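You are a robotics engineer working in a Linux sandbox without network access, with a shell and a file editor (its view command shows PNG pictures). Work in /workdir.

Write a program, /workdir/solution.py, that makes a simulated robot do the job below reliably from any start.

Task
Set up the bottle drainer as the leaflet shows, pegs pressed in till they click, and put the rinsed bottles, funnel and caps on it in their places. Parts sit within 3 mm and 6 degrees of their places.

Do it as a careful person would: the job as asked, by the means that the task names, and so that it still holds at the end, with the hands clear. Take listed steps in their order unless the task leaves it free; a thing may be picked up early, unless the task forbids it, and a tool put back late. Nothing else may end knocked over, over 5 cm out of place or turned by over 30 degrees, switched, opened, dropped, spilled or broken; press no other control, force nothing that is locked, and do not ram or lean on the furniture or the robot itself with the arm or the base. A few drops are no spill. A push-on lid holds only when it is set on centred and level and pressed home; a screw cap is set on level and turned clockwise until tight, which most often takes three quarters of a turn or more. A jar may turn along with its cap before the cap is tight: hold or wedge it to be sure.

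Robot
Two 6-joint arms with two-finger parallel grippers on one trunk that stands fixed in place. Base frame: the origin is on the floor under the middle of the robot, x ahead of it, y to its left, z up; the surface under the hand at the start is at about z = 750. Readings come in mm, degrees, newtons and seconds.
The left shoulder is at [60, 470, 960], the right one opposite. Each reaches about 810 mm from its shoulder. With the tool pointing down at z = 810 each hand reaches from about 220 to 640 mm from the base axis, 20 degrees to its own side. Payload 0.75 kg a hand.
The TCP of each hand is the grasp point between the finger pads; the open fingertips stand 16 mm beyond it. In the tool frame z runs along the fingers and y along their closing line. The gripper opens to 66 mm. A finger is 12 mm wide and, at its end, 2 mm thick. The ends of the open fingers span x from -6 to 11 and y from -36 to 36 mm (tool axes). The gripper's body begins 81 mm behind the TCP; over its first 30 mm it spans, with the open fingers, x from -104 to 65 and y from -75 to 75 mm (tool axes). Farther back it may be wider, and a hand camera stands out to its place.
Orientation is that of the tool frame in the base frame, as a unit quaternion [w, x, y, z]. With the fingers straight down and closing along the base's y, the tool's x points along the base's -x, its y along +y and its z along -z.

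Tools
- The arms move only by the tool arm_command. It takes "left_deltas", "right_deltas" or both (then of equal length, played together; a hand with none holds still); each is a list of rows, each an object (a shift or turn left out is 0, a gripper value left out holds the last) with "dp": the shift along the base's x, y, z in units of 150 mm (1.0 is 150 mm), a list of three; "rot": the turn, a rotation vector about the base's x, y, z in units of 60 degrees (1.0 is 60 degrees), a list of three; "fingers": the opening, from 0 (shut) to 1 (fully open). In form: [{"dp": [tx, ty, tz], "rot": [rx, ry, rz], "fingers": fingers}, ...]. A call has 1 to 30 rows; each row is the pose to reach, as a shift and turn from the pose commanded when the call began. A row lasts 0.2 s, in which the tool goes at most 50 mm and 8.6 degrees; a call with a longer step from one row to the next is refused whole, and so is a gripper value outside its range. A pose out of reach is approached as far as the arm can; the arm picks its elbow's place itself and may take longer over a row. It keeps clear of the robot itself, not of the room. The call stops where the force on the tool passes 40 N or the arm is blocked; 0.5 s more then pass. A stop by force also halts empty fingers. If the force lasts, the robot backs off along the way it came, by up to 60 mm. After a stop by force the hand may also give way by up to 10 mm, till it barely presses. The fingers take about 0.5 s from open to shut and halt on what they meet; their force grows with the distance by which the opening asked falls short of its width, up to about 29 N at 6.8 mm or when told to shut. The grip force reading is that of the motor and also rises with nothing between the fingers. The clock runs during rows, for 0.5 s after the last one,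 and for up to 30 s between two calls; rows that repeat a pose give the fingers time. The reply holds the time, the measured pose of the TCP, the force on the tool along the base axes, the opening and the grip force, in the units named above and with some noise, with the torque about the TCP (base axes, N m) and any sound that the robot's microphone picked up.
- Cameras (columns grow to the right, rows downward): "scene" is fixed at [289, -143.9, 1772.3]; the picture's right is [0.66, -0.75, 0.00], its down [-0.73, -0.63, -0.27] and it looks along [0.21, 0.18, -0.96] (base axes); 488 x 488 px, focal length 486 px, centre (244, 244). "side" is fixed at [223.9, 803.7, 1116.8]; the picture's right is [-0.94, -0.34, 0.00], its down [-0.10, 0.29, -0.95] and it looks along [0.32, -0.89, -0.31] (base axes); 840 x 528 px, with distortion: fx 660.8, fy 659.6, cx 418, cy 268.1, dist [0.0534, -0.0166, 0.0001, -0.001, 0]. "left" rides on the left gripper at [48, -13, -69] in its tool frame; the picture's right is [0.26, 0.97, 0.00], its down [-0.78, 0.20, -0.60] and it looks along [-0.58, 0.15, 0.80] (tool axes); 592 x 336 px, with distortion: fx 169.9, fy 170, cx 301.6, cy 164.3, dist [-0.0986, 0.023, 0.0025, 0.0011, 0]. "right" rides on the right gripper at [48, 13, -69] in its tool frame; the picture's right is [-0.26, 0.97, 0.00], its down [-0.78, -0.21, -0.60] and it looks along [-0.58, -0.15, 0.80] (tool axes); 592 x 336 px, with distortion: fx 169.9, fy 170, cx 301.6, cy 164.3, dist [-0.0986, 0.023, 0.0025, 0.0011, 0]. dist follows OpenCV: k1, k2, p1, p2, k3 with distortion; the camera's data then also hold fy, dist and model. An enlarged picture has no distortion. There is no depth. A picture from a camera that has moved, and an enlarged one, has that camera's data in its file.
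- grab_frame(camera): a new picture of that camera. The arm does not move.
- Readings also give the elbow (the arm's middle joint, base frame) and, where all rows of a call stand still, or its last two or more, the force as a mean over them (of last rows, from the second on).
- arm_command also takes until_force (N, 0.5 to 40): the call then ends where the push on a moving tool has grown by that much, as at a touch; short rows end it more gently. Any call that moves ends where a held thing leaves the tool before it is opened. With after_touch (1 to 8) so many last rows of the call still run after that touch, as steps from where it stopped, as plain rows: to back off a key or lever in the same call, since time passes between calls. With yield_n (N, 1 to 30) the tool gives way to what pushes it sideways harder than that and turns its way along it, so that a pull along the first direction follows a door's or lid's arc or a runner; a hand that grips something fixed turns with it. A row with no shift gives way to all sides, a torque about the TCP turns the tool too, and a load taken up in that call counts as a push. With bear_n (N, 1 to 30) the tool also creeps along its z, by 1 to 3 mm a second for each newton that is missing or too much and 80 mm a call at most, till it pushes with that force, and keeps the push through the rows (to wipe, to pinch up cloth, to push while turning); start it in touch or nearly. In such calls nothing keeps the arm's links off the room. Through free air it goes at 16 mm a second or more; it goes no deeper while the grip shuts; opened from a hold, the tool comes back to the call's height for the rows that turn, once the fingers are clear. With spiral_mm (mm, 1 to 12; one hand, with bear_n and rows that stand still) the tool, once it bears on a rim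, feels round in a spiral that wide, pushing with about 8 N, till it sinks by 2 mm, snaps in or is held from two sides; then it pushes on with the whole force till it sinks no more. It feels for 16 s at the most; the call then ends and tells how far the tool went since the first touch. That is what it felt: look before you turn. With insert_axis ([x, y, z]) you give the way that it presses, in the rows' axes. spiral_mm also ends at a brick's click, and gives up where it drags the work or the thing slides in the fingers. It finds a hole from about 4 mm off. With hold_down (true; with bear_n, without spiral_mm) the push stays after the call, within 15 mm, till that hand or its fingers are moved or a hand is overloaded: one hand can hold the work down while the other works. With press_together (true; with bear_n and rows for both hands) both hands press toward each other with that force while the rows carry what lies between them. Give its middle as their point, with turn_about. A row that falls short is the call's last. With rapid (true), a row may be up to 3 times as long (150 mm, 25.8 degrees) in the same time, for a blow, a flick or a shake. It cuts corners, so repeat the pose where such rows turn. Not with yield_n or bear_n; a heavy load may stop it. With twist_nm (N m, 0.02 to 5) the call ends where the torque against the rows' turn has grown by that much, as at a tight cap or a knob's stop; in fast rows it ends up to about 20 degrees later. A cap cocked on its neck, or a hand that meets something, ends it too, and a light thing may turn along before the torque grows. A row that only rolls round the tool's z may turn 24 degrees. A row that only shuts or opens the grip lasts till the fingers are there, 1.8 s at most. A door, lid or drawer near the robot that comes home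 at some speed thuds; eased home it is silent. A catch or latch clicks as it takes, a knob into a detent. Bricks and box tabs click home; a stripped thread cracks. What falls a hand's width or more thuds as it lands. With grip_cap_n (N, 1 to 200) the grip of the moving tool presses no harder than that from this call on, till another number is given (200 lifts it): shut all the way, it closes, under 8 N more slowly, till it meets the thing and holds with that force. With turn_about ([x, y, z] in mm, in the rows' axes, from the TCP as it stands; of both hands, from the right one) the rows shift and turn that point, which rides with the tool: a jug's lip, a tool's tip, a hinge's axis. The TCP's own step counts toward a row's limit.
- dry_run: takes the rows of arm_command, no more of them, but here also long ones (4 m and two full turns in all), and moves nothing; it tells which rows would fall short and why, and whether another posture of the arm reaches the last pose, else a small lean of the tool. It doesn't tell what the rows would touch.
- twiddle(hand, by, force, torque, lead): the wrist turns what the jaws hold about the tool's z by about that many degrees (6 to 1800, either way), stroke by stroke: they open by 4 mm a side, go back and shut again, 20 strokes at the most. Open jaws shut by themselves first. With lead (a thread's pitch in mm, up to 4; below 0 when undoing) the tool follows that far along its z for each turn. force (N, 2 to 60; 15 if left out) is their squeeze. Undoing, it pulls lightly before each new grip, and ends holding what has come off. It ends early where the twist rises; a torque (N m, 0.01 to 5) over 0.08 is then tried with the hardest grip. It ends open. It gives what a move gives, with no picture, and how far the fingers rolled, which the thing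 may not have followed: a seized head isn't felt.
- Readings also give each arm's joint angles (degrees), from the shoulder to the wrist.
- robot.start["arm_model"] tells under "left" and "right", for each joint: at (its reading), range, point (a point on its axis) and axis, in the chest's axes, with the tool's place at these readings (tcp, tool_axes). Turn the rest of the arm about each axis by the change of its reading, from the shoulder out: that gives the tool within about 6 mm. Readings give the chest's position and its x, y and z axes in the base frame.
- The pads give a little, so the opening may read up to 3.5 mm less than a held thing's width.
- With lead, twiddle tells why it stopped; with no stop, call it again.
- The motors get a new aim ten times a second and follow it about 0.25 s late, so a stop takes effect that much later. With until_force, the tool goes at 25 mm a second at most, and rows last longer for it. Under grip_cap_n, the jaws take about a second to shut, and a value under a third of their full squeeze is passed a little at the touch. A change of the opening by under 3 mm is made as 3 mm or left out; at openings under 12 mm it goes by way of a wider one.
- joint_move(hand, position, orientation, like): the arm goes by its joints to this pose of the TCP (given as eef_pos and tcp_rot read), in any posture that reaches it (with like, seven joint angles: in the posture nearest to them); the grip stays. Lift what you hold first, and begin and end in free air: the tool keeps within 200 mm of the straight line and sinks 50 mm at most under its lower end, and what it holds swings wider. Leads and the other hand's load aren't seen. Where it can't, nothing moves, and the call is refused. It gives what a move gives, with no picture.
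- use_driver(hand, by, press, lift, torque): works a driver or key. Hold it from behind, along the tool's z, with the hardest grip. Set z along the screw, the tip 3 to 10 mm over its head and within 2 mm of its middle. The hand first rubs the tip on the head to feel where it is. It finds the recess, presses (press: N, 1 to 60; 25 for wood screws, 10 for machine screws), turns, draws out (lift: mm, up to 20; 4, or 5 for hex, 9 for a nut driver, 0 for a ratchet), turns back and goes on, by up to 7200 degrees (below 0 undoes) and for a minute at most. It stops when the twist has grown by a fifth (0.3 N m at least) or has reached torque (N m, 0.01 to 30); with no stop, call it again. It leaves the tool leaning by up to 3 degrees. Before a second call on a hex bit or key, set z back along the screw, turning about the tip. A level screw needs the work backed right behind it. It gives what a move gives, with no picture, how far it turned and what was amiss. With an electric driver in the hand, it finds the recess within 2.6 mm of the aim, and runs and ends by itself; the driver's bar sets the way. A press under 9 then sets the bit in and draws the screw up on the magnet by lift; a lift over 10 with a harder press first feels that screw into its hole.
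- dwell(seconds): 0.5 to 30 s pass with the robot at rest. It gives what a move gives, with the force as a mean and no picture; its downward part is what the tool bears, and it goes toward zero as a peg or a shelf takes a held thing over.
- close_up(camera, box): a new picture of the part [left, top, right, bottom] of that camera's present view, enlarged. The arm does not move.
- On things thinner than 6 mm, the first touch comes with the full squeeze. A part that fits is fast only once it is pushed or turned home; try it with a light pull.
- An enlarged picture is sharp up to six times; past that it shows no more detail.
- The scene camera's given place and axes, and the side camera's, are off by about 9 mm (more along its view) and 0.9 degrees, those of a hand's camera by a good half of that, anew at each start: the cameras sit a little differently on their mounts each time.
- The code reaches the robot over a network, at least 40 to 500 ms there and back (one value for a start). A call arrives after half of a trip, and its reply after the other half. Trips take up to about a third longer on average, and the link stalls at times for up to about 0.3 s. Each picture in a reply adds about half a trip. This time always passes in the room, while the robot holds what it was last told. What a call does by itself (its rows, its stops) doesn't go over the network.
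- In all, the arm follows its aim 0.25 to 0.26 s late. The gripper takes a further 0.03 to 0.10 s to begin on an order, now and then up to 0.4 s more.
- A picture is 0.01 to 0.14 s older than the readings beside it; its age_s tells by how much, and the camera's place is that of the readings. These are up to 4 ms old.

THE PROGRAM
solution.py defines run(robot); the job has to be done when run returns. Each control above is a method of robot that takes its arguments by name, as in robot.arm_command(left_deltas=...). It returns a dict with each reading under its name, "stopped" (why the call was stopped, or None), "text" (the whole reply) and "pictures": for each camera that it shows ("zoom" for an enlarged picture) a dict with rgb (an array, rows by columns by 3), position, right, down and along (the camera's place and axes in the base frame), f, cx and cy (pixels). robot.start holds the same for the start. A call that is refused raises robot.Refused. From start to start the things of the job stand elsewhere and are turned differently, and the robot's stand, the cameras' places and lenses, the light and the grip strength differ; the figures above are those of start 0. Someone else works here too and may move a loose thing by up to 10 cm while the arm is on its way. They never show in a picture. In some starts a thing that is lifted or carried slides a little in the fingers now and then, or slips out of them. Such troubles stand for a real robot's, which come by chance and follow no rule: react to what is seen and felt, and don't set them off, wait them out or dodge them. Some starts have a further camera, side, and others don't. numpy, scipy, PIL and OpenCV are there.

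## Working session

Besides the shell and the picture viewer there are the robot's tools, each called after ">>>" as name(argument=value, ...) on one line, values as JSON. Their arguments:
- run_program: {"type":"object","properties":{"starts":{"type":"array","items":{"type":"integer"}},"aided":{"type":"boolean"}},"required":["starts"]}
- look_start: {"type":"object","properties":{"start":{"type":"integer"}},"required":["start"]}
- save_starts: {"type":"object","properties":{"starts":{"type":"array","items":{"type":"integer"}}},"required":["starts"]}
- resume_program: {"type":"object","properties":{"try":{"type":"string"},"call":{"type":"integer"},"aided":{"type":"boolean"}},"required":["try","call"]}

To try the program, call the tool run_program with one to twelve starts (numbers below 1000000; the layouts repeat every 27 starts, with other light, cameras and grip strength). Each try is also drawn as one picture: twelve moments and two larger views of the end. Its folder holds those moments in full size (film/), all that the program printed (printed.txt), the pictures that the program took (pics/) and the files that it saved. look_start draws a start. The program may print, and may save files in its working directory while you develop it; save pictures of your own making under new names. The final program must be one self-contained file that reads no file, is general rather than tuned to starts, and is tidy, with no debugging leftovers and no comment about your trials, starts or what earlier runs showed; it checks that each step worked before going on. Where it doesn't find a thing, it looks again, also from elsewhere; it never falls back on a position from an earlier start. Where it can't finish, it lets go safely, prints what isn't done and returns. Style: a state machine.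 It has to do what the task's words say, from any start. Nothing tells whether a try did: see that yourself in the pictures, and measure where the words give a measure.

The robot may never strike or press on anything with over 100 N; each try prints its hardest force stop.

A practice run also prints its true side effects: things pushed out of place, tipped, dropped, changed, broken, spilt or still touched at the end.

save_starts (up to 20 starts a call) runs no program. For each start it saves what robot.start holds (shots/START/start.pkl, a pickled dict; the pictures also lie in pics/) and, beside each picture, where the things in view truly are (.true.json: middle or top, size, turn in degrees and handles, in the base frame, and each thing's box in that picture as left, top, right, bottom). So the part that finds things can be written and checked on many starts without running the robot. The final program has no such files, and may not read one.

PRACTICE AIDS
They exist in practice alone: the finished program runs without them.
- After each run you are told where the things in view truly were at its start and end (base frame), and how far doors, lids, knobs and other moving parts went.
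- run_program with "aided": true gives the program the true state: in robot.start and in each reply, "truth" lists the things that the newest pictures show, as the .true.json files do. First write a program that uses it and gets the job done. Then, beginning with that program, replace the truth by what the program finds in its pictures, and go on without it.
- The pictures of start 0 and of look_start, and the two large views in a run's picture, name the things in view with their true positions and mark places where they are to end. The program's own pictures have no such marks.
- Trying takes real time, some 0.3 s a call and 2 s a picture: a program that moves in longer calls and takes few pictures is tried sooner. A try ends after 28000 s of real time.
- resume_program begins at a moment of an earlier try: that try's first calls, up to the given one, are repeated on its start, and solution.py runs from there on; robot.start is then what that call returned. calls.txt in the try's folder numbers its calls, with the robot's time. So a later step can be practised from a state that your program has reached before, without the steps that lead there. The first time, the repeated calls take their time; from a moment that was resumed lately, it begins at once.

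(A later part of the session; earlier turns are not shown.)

```bash
cd /workdir; wc -l src/*.py; cat src/g_job.py
```

```text
   104 src/a_geometry.py
   210 src/b_shapes.py
   302 src/c_vision.py
   260 src/d_arm.py
   499 src/e_plan.py
   240 src/f_eyes.py
   485 src/g_job.py
  2100 total
# ---------------------------------------------------------------- the job

STRAIGHT_DOWN = np.array([0, 0, -1.0])
END_FOR_END = shift(0, 0, CAP.top) @ spin(X, 180)
SLANT = .55, -.5, -.67                                          # of the left camera's sight for an overview
HAUNTS = [(-20, 0), (-170, 0), (0, 290), (-150, 290), (0, -290), (-150, -290)]      # from the drainer's middle
MOST_TRIES, MOST_TROUBLES, MOST_REVIEWS = 8, 40, 3
WELL_SET, TOLERANCE, AMISS = np.array([(1.9, 3.6), (3, 6), (3.4, 5.3)])     # mm and degrees


def above(height):
    return shift(0, 0, height)


class Job:
    """The state machine. Each state is a method that returns the next one."""

    def __init__(self, robot):
        self.arms = self.right, self.left = Arm(robot, 'right'), Arm(robot, 'left')
        self.right.partner, self.left.partner = self.left, self.right
        self.room = Room(leaflet())
        self.eyes = Eyes(robot, self.arms, self.room)
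        self.thing = self.arm = None
        self.calibrated, self.too_far, self.drop = False, True, 0.0
        self.troubles = self.reviews = self.blind_looks = 0
        self.lost_at = np.zeros(2)

    # ---- getting about

    def parking(self, arm):
        return arm.joints(shift(250, 590 * arm.side, 1090) @ aimed(0, 0))

    def park(self, arm):
        if np.abs(arm.q - self.parking(arm)).max() > 5:
            arm.trim = np.zeros(6)
            arm.follow(route(self.room, arm, self.parking(arm))[0] + [self.parking(arm)])

    def way_to(self, arm, q, opening=None, ahead=()):
        """Waypoints to a posture; an idle hand makes room for it and for the postures ahead."""
        if not np.isfinite(q).all():
            raise Trouble(f'the {arm.name} arm cannot reach there')
        path, spare = route(self.room, arm, q, opening)
        near = min(gap_between(arm.balls(posture), arm.partner.balls()) for posture in (q, *ahead))
        if (spare < 0 or near < 30) and not arm.partner.held:
            self.park(arm.partner)
            path, spare = route(self.room, arm, q, opening)
        if spare < -20:
            raise Trouble(f'there is no free way for the {arm.name} arm')
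        arm.trim = np.zeros(6)
        return path

    def travel(self, arm, q, opening=None):
        arm.follow(self.way_to(arm, q, opening) + [q] * 3, opening)

    def approach(self, arm, tool, goal, opening=None):
        """Travels to a pose and comes to rest there, ready to go on toward a goal."""
        path = self.way_to(arm, arm.joints(tool), opening, arm.joints(between(tool, goal, 2)))
        onward = at(goal) - at(tool)
        arm.settle(tool, 15 * onward / norm(onward), rounds=1, path=path, opening=opening)

    def station(self, watcher, postures):
        """Takes an idle hand to the first of some postures to which the way is free."""
        for q in postures[:8]:
            if np.abs(q - watcher.q).max() < 4:
                return
            path, spare = route(self.room, watcher, q, OPEN)
            if spare >= 0:
                return watcher.follow(path + [q] * 3, OPEN)
        self.park(watcher)

    # ---- handling

    def close_on(self, arm, pose, grip):
        """Slides the fingers round the thing and closes them, which brings it to the middle between them."""
        thing, tool = self.thing, pose @ grip
        arm.engaged = thing.shape
        arm.steer(tool @ shift(0, 0, -30))
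        arm.steer(tool)
        if at(inv(tool) @ arm.tool())[Z] < -1.5:
            arm.steer(tool)
        if norm(at(arm.tool()) - at(tool)) > 7:
            raise Trouble(f'the fingers do not get round the {thing.name}')
        if not arm.close(thing.shape):
            raise Trouble(f'the fingers did not close on the {thing.name}')
        arm.held, arm.grip = thing, twist(untwist(inv(arm.tool()) @ tool) * [1, 0, 1, 0, 1, 0]) @ inv(grip)
        self.arm, thing.pose, thing.seat, thing.slot, thing.fallen = arm, None, None, None, False

    def release(self, arm, distance=STANDOFF):
        """Opens the fingers and draws them back from what they are round."""
        arm.open(max(arm.opening, loose(arm.engaged)), rows=2)
        arm.held = arm.engaged = None
        arm.glide(-distance * arm.tool()[:3, Z])

    def place(self):
        return self.room.deck @ self.thing.place

    def tool_for(self, pose):
        """The tool's pose that gives the held thing a pose from its place."""
        return self.place() @ pose @ inv(self.arm.grip)

    def offset(self, point=(0, 0, 0), pose=np.eye(4)):
        """How far a point of the held thing is from where a pose from its place would have it."""
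        return (carry(inv(self.place()) @ self.arm.load(), [point]) - carry(pose, [point]))[0]

    def regrip(self, arm, fit):
        """Takes from a fit how the thing sits in the fingers, and tells by how much it has slid."""
        self.blind_looks = self.blind_looks + 1 if fit.support < SURE else 0
        if self.blind_looks:
            raise Trouble(f'the {self.thing.name} is not to be made out in the fingers')
        slide = self.thing.shape.apart(fit.pose, arm.load())
        arm.grip = inv(arm.tool()) @ fit.pose
        return slide

    def measure(self, spread=IN_HAND):
        """Finds where the deck is and how the thing sits in the fingers."""
        arm, thing = self.arm, self.thing
        if not arm.holds(thing.shape):
            raise Trouble(f'the {thing.name} has left the fingers')
        return self.regrip(arm, self.eyes.fit_held(self.eyes.compare(arm, thing, arm.load()), arm, spread))

    def centre(self, pose, point, within, spread=IN_HAND):
        """Brings the held thing to a pose from its place, till the pictures have a point of it right."""
        arm = self.arm
        for leeway in (1, 1, 1.3, 1.6, 2):
            miss = change(arm.tool(), self.tool_for(pose))
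            if norm(miss[:3]) > 3.5 or norm(miss[3:]) > 1.2:
                arm.steer(self.tool_for(pose), 4)
            arm.creep(self.tool_for(pose), carry(arm.grip, [point])[0], .6 * within)
            if self.measure(spread) < 2.5 * leeway and norm(self.offset(point, pose)[:2]) < within * leeway:
                return
        raise Trouble(f'the {self.thing.name} does not come to rest over its place')

    # ---- the states that prepare

    def start(self):
        for arm in self.arms:
            arm.rest_at(arm.q - [0, 12, 0, 0, 0, 0])
            arm.follow([self.parking(arm) - [0, 12, 0, 0, 0, 0], self.parking(arm)], OPEN)
        return self.survey

    def survey(self):
        """Finds the drainer, the trays and the parts in the scene camera's pictures."""
        for arm in self.arms:
            self.park(arm)
        if not self.eyes.find_drainer('scene'):
            arm = self.left if self.right.held else self.right
            self.station(arm, overlooks(self.room, arm, WORKPLACE[0], STRAIGHT_DOWN))
            if not self.eyes.find_drainer(arm.name):
                raise Trouble('the drainer is not to be seen')
            self.park(arm)
        self.eyes.find_parts()
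        if not self.calibrated:
            return self.calibrate
        self.too_far &= self.room.deck[X, 3] + max(self.room.deck[Y, 3], 0) > 550 and self.troubles < 4
        return self.draw_near if self.too_far else self.choose

    def calibrate(self):
        """Each hand's camera looks at the deck from several postures, which shows its arm's errors."""
        eyes, room, sightings, deck = self.eyes, self.room, [], self.room.deck
        for arm in self.arms:
            self.park(arm.partner)
            q, _ = lookouts(room, arm, at(deck), (230, 290, 360), 42)
            postures, count = telling_postures(arm, q[self.troubles::self.troubles + 1], deck, 6), 0
            for posture in postures:
                self.travel(arm, posture, OPEN)
                doubt = 18 if count > 1 else 45
                view = eyes.look(arm.name, around(DRAINER, deck, doubt))
                fit = eyes.search_deck(view, deck, at(deck), (doubt + 10,) * 2, yaw(deck) + np.arange(-8, 9, 4),
                                       [20, 20, 15, 4, 4, 5])
                if fit.support > .85:
                    doubts = fit.doubts + np.diag([.3, .3, .3, .05, .05, .05]) ** 2
                    sightings.append((arm, arm.q, inv(view.pose) @ fit.pose, np.linalg.cholesky(inv(doubts)).T))
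                    deck, misses = fit_errors(self.arms, sightings, deck)
                    count += 1
                elif len(postures) < 11:
                    postures.append(posture)
            if count < 4 or (misses > 5 + 2 * self.troubles).sum() > 1:
                raise Trouble(f'the {arm.name} camera did not see the drainer well')
        correction = deck @ inv(room.deck)
        eyes.scene = correction @ eyes.scene
        room.move(correction)
        self.calibrated = True
        return self.survey

    def draw_near(self):
        """Pulls a drainer that stands at the end of the arms' reach a little nearer, by its front wall."""
        arm, room = self.right, self.room
        tilts, rolls = grid([15, 22, 30, 38, 45], [0, 180]).T
        tools = shift(np.outer(8.5 * np.sin(np.radians(tilts)) - 5.5, [0, 0, 1])) @ aimed(90, tilts, rolls)
        tools = room.deck @ shift(-93, 0, 0) @ tools @ shift(-1.5, 0, -16)
        tool = tools[np.argmin(strain(arm.joints(above(LIFT) @ tools)) + tilts / 100)]
        self.approach(arm, above(LIFT) @ tool, tool, 26)
        arm.settle(above(LIFT) @ tool, 12 * STRAIGHT_DOWN)
        arm.engaged = DRAINER
        arm.steer(tool)
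        if not arm.close(DRAINER):
            raise Trouble('the fingers did not close on the wall of the drainer')
        self.too_far = False
        arm.glide(-44 * room.deck[:3, X], pace=4)
        arm.ease()
        self.release(arm)
        return self.survey

    # ---- the states that bring a part

    def choose(self):
        """Goes on with the first part of the leaflet that is not in its place."""
        if self.arm and self.arm.held:
            spent = self.thing.tries >= MOST_TRIES or self.troubles >= MOST_TROUBLES
            return self.relay if spent or self.blind_looks > 2 else self.align
        due = [thing for thing in self.room.things if not thing.done and thing.tries < MOST_TRIES
               and (thing.base is None or thing.base.done) and self.troubles < MOST_TROUBLES]
        self.thing = due[0] if due else None
        if self.thing is None:
            return self.review if self.reviews < MOST_REVIEWS else self.finish
        if self.thing.seat is not None:
            return self.fetch
        self.room.allot(self.thing)
        return self.seek if self.thing.fallen or self.thing.tries > 2 and self.thing.slot is None else self.fetch

    def seek(self):
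        """Looks from three sides for a thing that has fallen, first where it is likeliest to be."""
        thing, room = self.thing, self.room
        guess, thing.pose = thing.pose, None
        spots = [] if guess is None else [carry(guess, [thing.shape.middle])[0, :2]]
        spots += sorted(room.centre + HAUNTS, key=lambda spot: norm(spot - self.lost_at))
        for spot in spots:
            for arm in self.arms:
                self.station(arm, overlooks(room, arm, spot, np.multiply(SLANT, [1, arm.side, 1])))
            thing.pose, guess = self.eyes.find_fallen(thing, spot, guess), None
            if thing.pose is not None:
                room.make_way(thing)
                return self.fetch
        raise Trouble(f'the {thing.name} is not to be seen')

    def fetch(self):
        """Looks at the thing from close by, takes it and lifts it."""
        thing, room = self.thing, self.room
        guess, lift = room.pose(thing), LIFT if thing.seat is None else hover_height(thing) + 8
        (_, arm, grip, _), passing = room.fetching(self.arms, thing)
        self.approach(arm, guess @ grip @ shift(0, 0, -STANDOFF), guess @ grip, roomy(thing.shape))
        view = self.eyes.look(arm.name, around(thing.shape, guess, 12))
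        fit = self.eyes.fit_loose([view], thing, guess)
        if fit.support < SURE:
            thing.seat, thing.slot = None, None if thing.tries else thing.slot
            raise Trouble(f'the {thing.name} is not where it was')
        if thing.shape is CAP and upturned(view, fit.pose):
            thing.pose, thing.seat, thing.tries = fit.pose @ END_FOR_END, None, thing.tries + 1
            return self.fetch if thing.tries < MOST_TRIES else self.choose
        if thing.slot is not None:
            room.move_holder(at(fit.pose) - at(guess))
        if room.wedged(thing.shape, fit.pose):
            thing.tries = MOST_TRIES
            raise Trouble(f'the {thing.name} is jammed on the rim of its tray')
        self.close_on(arm, fit.pose, grip)
        arm.glide([0, 0, lift])
        return self.passing() if passing else self.align

    def passing(self):
        """The state that leads to another grip."""
        finals = [move for arm in self.arms for move in self.room.final_grips(arm, self.thing)]
        in_the_air, by_table = regrip_costs(self.thing, Move(0, self.arm, inv(self.arm.grip)), finals)
        return self.hand_over if in_the_air < by_table else self.relay

    def hand_over(self):
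        """One hand gives the thing to the other in the air."""
        thing, giver, taker = self.thing, self.arm, self.arm.partner
        first = Move(0, giver, inv(giver.grip))
        seconds = second_grips(thing.shape, first, self.room.final_grips(taker, thing))
        pose, grip = self.room.meeting(thing, first, seconds[:8])
        self.travel(giver, giver.joints(pose @ first.grip))
        tool = giver.load() @ grip
        self.approach(taker, tool @ shift(0, 0, -2 * STANDOFF), tool, roomy(thing.shape))
        taker.steer(giver.load() @ grip @ shift(0, 0, -STANDOFF), 10)
        views = [self.eyes.look(arm.name, around(thing.shape, giver.load(), 12)) for arm in (giver, taker)]
        views[0].doubt, views[1].doubt = (.3, .1), ARMS_APART
        fit = self.eyes.fit_held(views, giver)
        if self.regrip(giver, fit) > 12:
            raise Trouble(f'the {thing.name} has slid in the fingers')
        self.close_on(taker, fit.last, grip)
        self.release(giver, 2 * STANDOFF)
        return self.align

    def relay(self):
        """Lays the thing on a free spot, for either hand to take it anew."""
        arm, thing = self.arm, self.thing
        tool, rest = self.room.relay(arm)
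        self.approach(arm, above(LIFT) @ tool, tool)
        arm.settle(above(LIFT) @ tool, 12 * STRAIGHT_DOWN)
        arm.steer(tool)
        thing.pose, thing.relayed, thing.tries = rest, True, thing.tries + 1
        thing.fallen, self.blind_looks = self.blind_looks > 0, 0
        self.release(arm)
        return self.choose

    # ---- the states that set a part

    def align(self):
        """Brings the held thing to rest straight over its place."""
        arm, thing, room = self.arm, self.thing, self.room
        shape, hover = thing.shape, hover_height(thing)
        cost, _, grip, self.drop = room.sets(arm, thing, inv(arm.grip)[None])[0]
        if not np.isfinite(cost):
            thing.tries += 1
            return self.passing() if thing.tries % 3 else self.relay
        arm.grip = inv(grip)
        ways = np.array([self.tool_for(above(height)) for height in (hover + 12, hover / 2, self.drop)])
        self.approach(arm, ways[0], ways[-1])
        axis = carry(ways @ arm.grip, np.outer(np.linspace(0, shape.top, 4), [0, 0, 1]))
        self.station(arm.partner, outposts(room, arm, ways, axis))
        if self.measure() > 12:
            raise Trouble(f'the {thing.name} has slid in the fingers')
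        if shape is RAIL:
            return self.lay
        self.centre(above(hover), [0, 0, shape.corners[:, Z].min()], 1.0 if shape.kind == 'peg' else 2.0)
        return self.press if shape.kind == 'peg' else self.lower

    def press(self):
        """Presses a peg home, till it is heard to snap in.

        The tip goes in on the shoulder's side of the hole, since a trailing elbow and a touch both turn it outward.
        """
        arm, thing = self.arm, self.thing
        arm.sounds, point = '', at(self.place())
        inward = (at(arm.shoulder) - point) * [1, 1, 0]
        entry = shift(inward / norm(inward) * (.7 - .4 * arm.way[2])) @ self.tool_for(above(12))
        aims = arm.commands(np.r_[arm.line(arm.tool(), entry, 2), arm.line(entry, self.tool_for(above(4)), 3)])
        arm.push(np.r_[aims, aims[[-1] * 3]], point, [0] * len(aims) + [2, 3, 3])
        entered = self.offset()[Z] < 9.5
        for forces in ([6, 8, 10, 12, 12], [14, 16, 16], [18, 20, 22, 22]) if entered else ():
            if 'snap' not in arm.sounds:
                arm.push(aims[-1], point, forces)
        arm.ease()
        if 'snap' not in arm.sounds:
            raise Trouble(f'the {thing.name} did not snap in')
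        thing.clicked = True
        return self.let_go

    def lay(self):
        """Lets the rail down into its trough, a corner first."""
        arm, way = self.arm, rail_way(self.arm.side)
        self.centre(way[0], [0, 0, 0], 1.2)
        arm.steer(self.tool_for(way[1]), 3)
        tools = self.tool_for(way)
        lines = [arm.line(first, second, 2) for first, second in zip(tools[1:], tools[2:])]
        arm.follow(np.concatenate([np.r_[line, line[-1:]] for line in lines]))
        arm.push(arm.aim, at(self.place()), [1, 2, 3, 3])
        seated = self.offset()[Z] < 3.5
        arm.ease()
        if not seated:
            raise Trouble(f'the {self.thing.name} did not go down into its trough')
        return self.let_go

    def lower(self):
        """Brings a bottle, the funnel or a cap down over its peg or stud."""
        arm, thing, hover = self.arm, self.thing, hover_height(self.thing)
        for height in (hover - 24, self.drop + 40, self.drop + 12) if thing.shape is not CAP else ():
            if self.drop < height < self.offset()[Z] - 2:
                arm.steer(self.tool_for(above(height)))
                if thing.shape.kind == 'bottle' and height == hover - 24:
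                    self.measure()
                if self.offset()[Z] > height + 7 or norm(self.offset()[:2]) > 7:
                    raise Trouble(f'the {thing.name} did not go down over its peg')
        return self.set_down

    def set_down(self):
        """The last millimetres: nothing guides a bottle or a cap, so it is centred by sight."""
        arm, thing = self.arm, self.thing
        if thing.shape is CAP:
            self.centre(above(3), [0, 0, thing.shape.top], 1.0)
        elif thing.shape is not FUNNEL:
            self.centre(above(4), [0, 0, thing.shape.top], 1.0, STEADY)
        if self.offset()[Z] > self.drop + 4.5:
            arm.steer(self.tool_for(above(self.drop + 2)))
        if self.offset()[Z] > self.drop + 7:
            raise Trouble(f'the {thing.name} did not go down into its place')
        return self.let_go

    def let_go(self):
        arm, thing = self.arm, self.thing
        off = level(inv(self.place()) @ arm.load(), 0)
        thing.seat = thing.place @ (off if thing.shape.soft else np.eye(4))
        self.release(arm)
        return self.check

    def check(self):
        """Looks at how the thing sits, now that it is let go."""
        thing, room = self.thing, self.room
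        thing.done = thing.clicked
        views = self.eyes.compare(self.arm, thing, room.pose(thing))
        fit = self.eyes.fit_seated(views, thing)
        if fit.support < SURE:
            if thing.clicked:
                return self.choose
            thing.seat = None
            raise Trouble(f'the {thing.name} is not in its place')
        thing.seat = inv(room.deck) @ fit.pose
        leeway = max(ramp(thing.tries, 2, 6), {'funnel': 1, 'peg': .3, 'rail': .3}.get(thing.shape.kind, 0))
        if thing.within(WELL_SET + leeway * (TOLERANCE - WELL_SET)):
            thing.done = True
            return self.choose
        thing.tries += 1
        if thing.clicked:
            return self.straighten if thing.tries < 4 else self.choose
        return self.adjust if thing.shape.soft and thing.miss()[0] < 14 and thing.tries < MOST_TRIES else self.choose

    def adjust(self):
        """Takes a bottle or cap that sits askew once more, without lifting it off its peg or stud."""
        arm, thing = self.arm, self.thing
        self.close_on(arm, self.room.pose(thing), inv(arm.grip))
        arm.glide([0, 0, 6], 3)
        if thing.shape is not CAP:
            arm.steer(self.tool_for(above(10)), 3)
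            arm.steer(self.tool_for(above(hover_height(thing) - 30)))
        self.measure()
        return self.lower

    def straighten(self):
        """Takes a peg that leans in its hole by its tip and stands it upright."""
        arm, grip = self.arm, inv(self.arm.grip)
        self.close_on(arm, self.room.pose(self.thing), above(self.thing.shape.top - 13 - grip[Z, 3]) @ grip)
        self.measure()
        arm.creep(self.tool_for(np.eye(4)), [0, 0, 0], .5)
        return self.let_go

    # ---- the states that end

    def review(self):
        """Looks over the drainer from both sides, for a part that has been shifted since it was set."""
        room, eyes = self.room, self.eyes
        self.reviews += 1
        for arm in self.arms:
            self.station(arm, overlooks(room, arm, at(room.deck), np.multiply(SLANT, [1, arm.side, 1])))
        views = eyes.compare(self.right, room.things[0], room.deck @ room.things[0].place)
        tops = [thing for thing in room.things if thing.done and not thing.clicked and thing.shape is not RAIL]
        for thing in tops:
            fit = eyes.fit_seated(views, thing)
            if fit.support > .75:
                thing.seat = inv(room.deck) @ fit.pose
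                thing.done = thing.within(AMISS)
            elif fit.support < .5 and fit.seen > 40:
                thing.seat, thing.done, thing.tries = None, False, thing.tries + 1
        return self.finish if all(thing.done for thing in tops) else self.survey

    def recover(self):
        """After a step that failed: frees the hands, then looks anew."""
        arm, thing = self.arm, self.thing
        self.troubles += 1
        if thing:
            thing.tries += 1
        if arm:
            self.lost_at = at(arm.tool())[:2]
        for hand in self.arms:
            hand.rest_at(hand.q - give(hand.q)[0])
            if hand.engaged and not (hand is arm and hand.held and not thing.clicked and hand.close(thing.shape)):
                self.release(hand)
        if thing and thing.clicked and thing.seat is None:
            thing.seat = thing.place
        found = self.room.deck is not None and self.eyes.find_drainer('scene')
        if not (arm and arm.held):
            return self.survey
        offset, hover = self.offset(), hover_height(thing)
        if norm(offset[:2]) < 60 and offset[Z] < hover + 5:
            arm.glide([0, 0, hover + 12 - offset[Z]])
        return self.choose if found and thing.tries % 3 else self.survey

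    def finish(self):
        for arm in self.arms:
            if arm.engaged:
                self.release(arm)
            self.park(arm)


def run(robot):
    job = Job(robot)
    state, failures = job.start, 0
    while state and failures < MOST_TROUBLES + 10:
        try:
            state = state()
        except (Trouble, robot.Refused, ValueError, IndexError) as trouble:
            print(f'{state.__name__}: {trouble}')
            failures += 1
            state = job.recover if failures < MOST_TROUBLES + 6 else job.finish
    undone = [thing.name for thing in job.room.things if not thing.done]
    print('Not done: ' + ', '.join(undone) if undone else 'The drainer is set up and loaded.')
```

```bash
cd /workdir; ls runs | tail -15; cat runs/037_start211/printed.txt; ls runs/037_start211; wc -l runs/037_start211/calls.txt; cut -c1-150 runs/037_start211/calls.txt | sed -n '1,5p'; ls dev
```

```text
036_start164
036_start165
036_start181
037_start200
037_start201
037_start202
037_start203
037_start204
037_start205
037_start206
037_start207
037_start208
037_start209
037_start210
037_start211
press: the middle short peg did not snap in
fetch: the purple bottle is not where it was
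set_down: the cap 1 did not go down into its place
The drainer is set up and loaded.
calls.txt
film
film.png
pics
printed.txt
solution.py
715 runs/037_start211/calls.txt
1 1.0 s joint_move
2 4.4 s arm_command
3 5.4 s joint_move
4 9.0 s arm_command
5 9.1 s close_up
008_start13.pkl
008_start22.pkl
all.py
an1.py
an10.py
an11.py
an12.py
an13.py
an2.py
an20.py
an21.py
an22.py
an23.py
an24.py
an25.py
an26.py
an27.py
an28.py
an29.py
an3.py
an30.py
an31.py
an32.py
an4.py
an5.py
an6.py
an7.py
an8.py
an9.py
base0.py
bench.py
bench2.py
bench3.py
bl.py
bot.py
build.py
calb.py
calb2.py
capst.py
d1.py
d2.py
d3.py
d4.py
dbg3.py
deck.py
drop.py
drops.py
e027.txt
e037.txt
e1.py
e11.py
e12.py
e13.py
e14.py
e15.py
e16.py
e17.py
e18.py
e19.py
e2.py
e3.py
e4.py
e5.py
e6.py
e7.py
e8.py
ed.py
edit1.py
ends.py
exp1.py
exp10.py
exp2.py
exp3.py
exp4.py
exp5.py
exp6.py
exp7.py
exp8.py
exp9.py
fake.py
fin.py
geo.py
h103.py
h103b.py
hooks.py
lib.py
logv.py
lowsup.py
multi.py
pegs.py
ph.py
plan2.py
plan3.py
plan4.py
q83.py
r103.py
r133.py
r59.py
r59b.py
r63.py
r83.py
regr.py
replay.py
series.py
sf1.py
sf2.py
sf3.py
shapefit.py
sim.py
sim2.py
stats.py
surv.py
t1.py
t2.py
t3.py
t4.py
t5.py
t6.py
t7.py
tr.sh
trb.py
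unused.py
util.py
worst.py
x.py
x41.py
yawb.py
yawc.py
yawt.py
```

```bash
cd /workdir; cat src/f_eyes.py; grep -n "def miss" -A22 src/e_plan.py
```

```text
# ---------------------------------------------------------------- looking

RESTING = [8, 8, .8, .4, .4, 5]         # how far a guess may be off: along and about x, y and z
LEANING = [8, 8, 5, 6, 6, 6]
UNMOVED = [2, 2, 2, 3, 3, 3]
STEADY = [1, .7, 1, .7, 1, 1]
IN_HAND = [4, 1, 4, 1.5, 5, 3]
SLIPPED = [8, 1, 8, 3, 8, 5]
SEATED = [3, 3, 2, 3, 3, 5]
LEANING_ONLY = [.2, .2, .2, 2, 2, .1]
SUNK = {'peg': 1.3, 'rail': 0}          # up to what height over its floor a thing's contour does not show
SURE = .65                              # the support of a fit that has found its thing
ARMS_APART = 2, .6                      # by how much the two arms may disagree, in mm and degrees
FLAT = [3, 3, .5, .03, .03, 1]          # the deck in the scene camera, in the idle hand's and in the working hand's
ASKEW = [3, 3, 1.5, .3, .3, 1]
CLOSE_BY = [2, 2, 1.5, .25, .25, .3]
WORKPLACE = (480, -50), (190, 200)      # the middle and half size of where the drainer may stand
REGIONS = {'left': ((-260, 160), (90, 480)), 'middle': ((-260, 160), (-200, 200)), 'right': ((-270, 140), (-480, -90))}


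class Eyes:
    """Takes pictures and finds things in them."""

    def __init__(self, robot, arms, room):
        self.robot, self.arms, self.room = robot, {arm.name: arm for arm in arms}, room
        self.scene = camera_pose(robot.start['pictures']['scene'])
        self.white = {camera: np.array([212., 212., 192.]) for camera in ('scene', 'left', 'right')}

    def look(self, camera, points, whole=False):
        """A view of some points, enlarged as far as they allow; the arms are masked out."""
        pose = self.scene if camera == 'scene' else self.arms[camera].camera()
        first = self.robot.start['pictures'][camera]
        size, local = np.array(first['rgb'].shape[1::-1]), carry(inv(pose), points)
        local[:, Z] = np.maximum(local[:, Z], np.abs(local[:, :2]).max(1) / 2)
        pixels = cv2.projectPoints(local, np.zeros(3), np.zeros(3), lens(first), first.get('dist'))[0][:, 0]
        low, high = np.clip(pixels.min(0) - 8, 0, size), np.clip(pixels.max(0) + 8, 0, size)
        half = size * max(((high - low) / size).max(), 1 / 6) / 2
        if whole or half[X] > .42 * size[X]:
            picture = self.robot.grab_frame(camera=camera)['pictures'][camera]
        else:
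            middle = np.clip((low + high) / 2, half + .01, size - half - .01)
            picture = self.robot.close_up(camera=camera, box=[*middle - half, *middle + half])['pictures']['zoom']
        view = View(picture, pose, self.white[camera])
        view.camera = camera
        view.hide_balls(np.concatenate([arm.balls(load=False) + [0, 0, 0, 1.5 if arm.name == camera else 4]
                                        for arm in self.arms.values()]))
        return view

    def without_clutter(self, view, thing=None, point=None, deck=None):
        """The view with the other things masked out, or those that may cover a thing at a point or blend with it."""
        cover = np.zeros(view.clear.shape, np.uint8)
        for other in self.room.things:
            pose = self.room.pose(other, deck)
            if pose is not None and (thing is None or other not in (thing, thing.base)):
                middle = carry(pose, [other.shape.middle])[0]
                if (point is None or other.colour == thing.colour
                        or norm(middle - at(view.pose)) < norm(point - at(view.pose))):
                    cover |= view.silhouette(other.shape, pose)
        return view.masked(cover, 5)

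    def fit(self, views, thing, guess, spread, reach=6.0):
        """Fits a thing; where a hand holds it, spread is along that tool's axes."""
        middle, about, squeeze = carry(guess, [thing.shape.middle])[0], None, np.eye(4)
        for arm in self.arms.values():
            if arm.held is thing:
                about, squeeze = arm.tool(), arm.squeeze(thing.shape, guess)
        views = [self.without_clutter(view, thing, middle) for view in views]
        floor = self.room.floor(middle) + SUNK[thing.shape.kind] if thing.shape.kind in SUNK else 0
        return Fit(views, thing.shape, thing.colour, guess, spread, about, reach, squeeze, floor)

    def best_fit(self, views, thing, starts):
        """Fits a thing from one start after the other; near the first it is likelier to be, most so in a slot."""
        def merit(fit):
            off = thing.shape.apart(fit.pose, starts[0][0])
            astray = .15 * ramp(off, 1, 6) + (thing.slot is not None) * ramp(off, 6, 16)
            return fit.support * ramp(fit.seen, 0, 40) - astray
        return best_of((self.fit(views, thing, *start) for start in starts), merit, .85)

    def fit_loose(self, views, thing, guess, spread=RESTING):
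        nearby = [(shift(offset) @ guess, spread, 3.5) for offset in grid([0, -6, 6], [0, -6, 6], [0])]
        return self.best_fit(views, thing, [(guess, np.minimum(spread, UNMOVED), 3), (guess, spread, 6)] + nearby
                             + [(guess, LEANING, 9)])

    def fit_seated(self, views, thing):
        """Fits a thing on the drainer; a peg that is home can only lean."""
        pose = self.room.pose(thing)
        if thing.clicked:
            views = [self.without_clutter(view, thing, at(pose)) for view in views]
            return Fit(views, thing.shape, thing.colour, pose, LEANING_ONLY, pose, 4, floor=DECK + SUNK['peg'])
        return self.fit_loose(views, thing, pose, SEATED)

    def fit_held(self, views, arm, spread=IN_HAND):
        """Fits what a hand holds, also where it has swung or slid between the fingers."""
        swung = [(arm.tool() @ spin(Y, swing) @ arm.grip, SLIPPED, 13) for swing in (0, 10, -10, 22, -22, 36, -36)]
        return self.best_fit(views, arm.held, [(arm.load(), spread, 1 + spread[X]), (arm.load(), IN_HAND, 3)] + swung)

    def fit_deck(self, view, guess, spread, reach):
        return Fit([self.without_clutter(view, deck=guess)], DRAINER, 'white', guess, spread, guess, reach)

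    def search_deck(self, view, known, middle, half, turns, spread):
        """Finds the drainer in a view: where it was known to be, or else within a rectangle."""
        hits = spot(view, DRAINER, 'white', shift(0, 0, DECK) @ spin(Z, turns), middle, half)
        if not any(thing.seat is not None for thing in self.room.things):
            self.white[view.camera] = whiteness(view, hits[0][1])
            view.rgb = (view.raw / self.white[view.camera]).astype(np.float32)
        shakes = np.random.default_rng(0).normal(0, np.multiply(spread, [.25, .25, .7, 1, 1, .6]), (16, 6))
        guesses = [] if known is None else [known]
        guesses += [pose @ shake for shake in [np.eye(4), *twist(shakes)] for _, pose in hits[:3]]
        return best_of((self.fit_deck(view, pose, spread, 12) for pose in guesses), lambda fit: fit.support, .92)

    def find_drainer(self, camera):
        """Whether a camera finds the drainer; the scene camera's first sight of it also levels that camera."""
        room, first = self.room, self.room.deck is None
        middle, half = WORKPLACE if first else (room.centre - [45, 0], (75, 130))
        view = self.look(camera, grid([240, 740], [-340, 250], [TABLE]))
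        tilted = first or camera != 'scene'
        free = np.array([1, 1, tilted, tilted, tilted, 1]) + .03
        turns = np.arange(-24, 25, 4) + (0 if first else yaw(room.deck))
        fit = self.search_deck(view, room.deck, middle, half, turns, free * [15, 15, 12, 1, 1, 4])
        fit = self.fit_deck(self.look(camera, around(DRAINER, fit.pose, 15)), fit.pose, free * [5, 5, 9, 1, 1, 2], 4)
        if fit.support < .75 or fit.seen < 80:
            return False
        room.deck = level(fit.pose, DECK)
        if first:
            room.centre = at(room.deck)[:2]
            self.scene = room.deck @ inv(fit.pose) @ self.scene if camera == 'scene' else self.scene
        return True

    def bounds(self, name):
        return np.array(REGIONS[name], float) + self.room.centre[:, None]

    def region(self, name, camera='scene'):
        """A view of a part of the table, with its middle and half size."""
        limits = self.bounds(name)
        return self.look(camera, grid(*limits, [TABLE, TABLE + 60])), limits.mean(1), np.ptp(limits, axis=1) / 2 - 20

    def find_tray(self, region, shape, colour):
        view, middle, half = region
        hits = spot(view, shape, colour, shift(0, 0, TRAY_RIM) @ spin(Z, np.arange(-12, 13, 3)), middle, half)
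        fits = [Fit([view], shape, colour, pose, [8, 8, 2, .4, .4, 6], reach=5) for _, pose in hits[:3]]
        pose = max(fits, key=lambda fit: fit.support).pose
        self.room.add_tray(shape, pose)
        return pose

    def search(self, regions, thing, fallen, enough, ceiling=np.inf):
        """The pose of a thing in some regions, on a spot where nothing known lies; None if it is not there."""
        shape, fits = thing.shape, []
        for view, middle, half in regions:
            rests = shift(0, 0, TRAY) @ attitudes(shape, fallen)
            hits = spot(self.without_clutter(view), shape, thing.colour, rests, middle, half, 3)
            for score, pose in hits[:12 if fallen else 6]:
                centre = carry(pose, [shape.middle])
                seen = view.back(view.project(centre)[0], centre[0, Z] + self.room.floor(centre[0]) - TRAY)
                if score > .15 and seen[0, Z] < ceiling:
                    fits.append(self.fit([view], thing, shift((seen - centre)[0]) @ pose, RESTING, reach=5))
        fits = [fit for fit in fits if fit.seen > 40 and fit.support > enough and self.room.admits(shape, fit.pose)]
        return max(fits, key=lambda fit: fit.support).pose if fits else None

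    def find_trays(self, regions):
        """Puts the trays and the pegs' holder in the room; gives the poses of the parts tray and the holder."""
        self.room.trays = []
        self.find_tray(regions['left'], BOTTLE_TRAY, 'black')
        tray = self.find_tray(regions['right'], PARTS_TRAY, 'blue')
        holder = level(tray, HOLDER_TOP) @ shift(69, 0, 0)
        holder = level(Fit([regions['right'][0]], HOLDER, 'black', holder, RESTING).pose, HOLDER_TOP)
        self.room.trays += [solid.placed(holder) for solid in HOLDER.solids]
        return tray, holder

    def find_parts(self):
        """Finds whatever is neither in its place nor in a hand: as it was laid out, or as it has fallen.

        One camera cannot tell a cap from the white drainer's corners, so loose caps are looked for only below it.
        """
        room, regions = self.room, {name: self.region(name) for name in REGIONS}
        tray, holder = self.find_trays(regions)
        held = [arm.held for arm in self.arms.values()]
        loose_things = [thing for thing in room.things if thing.seat is None and thing not in held]
        for thing in loose_things:
            thing.pose = None if thing.slot is None else holder @ shift(0, thing.slot, 0)
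            if thing.tries and thing.pose is None:
                fit = self.fit_loose(regions['middle'][:1], thing, room.deck @ thing.place, SEATED)
                thing.seat = inv(room.deck) @ fit.pose if fit.support > .75 and fit.seen > 30 else None
        for fallen, enough in ((False, .75), (True, .75), (True, .6)):
            for thing in loose_things:
                if room.pose(thing) is None and (fallen or thing.shape.kind != 'peg'):
                    names = regions if fallen else ['right' if thing.shape in (CAP, RAIL) else 'left']
                    ceiling = DECK + 4 if thing.shape is CAP else np.inf
                    thing.pose = self.search([regions[name] for name in names], thing, fallen, enough, ceiling)
                    thing.fallen = fallen
        if not room.backdrop:
            room.add_backdrop(tray)

    def find_fallen(self, thing, spot, guess):
        """The pose of a thing near a spot, from three cameras, however it lies or leans; None if it is not there."""
        space = np.r_[spot[:2], TABLE] + grid(*[np.arange(-150, 151, 4)] * 2, np.arange(4, 140, 4))
        views = [self.look(camera, space[::997]) for camera in ('scene', 'left', 'right')]
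        for view in views:
            view.doubt = ARMS_APART

        def guesses():
            yield guess
            for view in views:
                yield self.search([(view, spot[:2], (150, 150))], thing, True, .6)
            poses = hunt([self.without_clutter(view) for view in views], thing.shape, thing.colour, space)
            yield from poses[self.room.admits(thing.shape, poses)][:10]

        def fits():
            for pose in (pose for pose in guesses() if pose is not None):
                for spread in (RESTING, LEANING, LEANING, LEANING):
                    fit = self.fit(views, thing, pose, spread, 5)
                    yield fit
                    if spread is LEANING:
                        pose = fit.pose
                        if fit.support < .45:
                            break

        def merit(fit):
            return fit.support * ramp(fit.seen, 0, 80) * self.room.admits(thing.shape, fit.pose)
        best = best_of(fits(), merit, .88)
        return best.pose if best and merit(best) > .72 else None

    def compare(self, arm, thing, pose):
        """Three cameras' views of a thing near the deck, shifted so that they agree on where the deck is."""
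        room, found = self.room, False
        points = np.r_[around(DRAINER, room.deck, 0), around(thing.shape, pose, 5)]
        height = carry(pose, [thing.shape.middle])[0, Z] - DECK
        views = [self.look(camera, points, camera == arm.name) for camera in ('scene', arm.partner.name, arm.name)]
        for view, spread, least in zip(views, (FLAT, ASKEW, CLOSE_BY), (60, 60, 80)):
            fit = self.fit_deck(view.masked(view.silhouette(thing.shape, pose), 15), room.deck, spread, 2 * spread[X])
            own = view.camera == arm.name
            if fit.seen > least and fit.support > .75:
                if not found and (view.camera == 'scene' or norm(at(fit.pose) - at(room.deck)) > 3):
                    room.deck = level(fit.pose, DECK)
                view.pose, found = room.deck @ inv(fit.pose) @ view.pose, True
                view.doubt = (.5, .15) if own else (.5 + .007 * height, .5)
            else:
                view.doubt = (.8, .25) if own else ARMS_APART
        if not found:
            raise Trouble('the drainer is not where it was')
        return views
488:    def misses(values):
489-        errors, pose = unpack(values)
490-        return np.concatenate([values] + [weight @ untwist(inv(arm.camera(q, errors[arm]) @ seen) @ pose)
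491-                                          for arm, q, seen, weight in sightings])
492-    start = np.concatenate([np.zeros(3)] + [arm.errors / ARM_FREEDOM for arm in arms])
493-    result = least_squares(misses, start, loss='soft_l1', f_scale=2, max_nfev=25, xtol=1e-4)
494-    errors, pose = unpack(result.x)
495-    for arm in arms:
496-        arm.errors = errors[arm]
497-    return pose, np.abs(result.fun[len(start):].reshape(-1, 6)).max(1)
498-
499-
```

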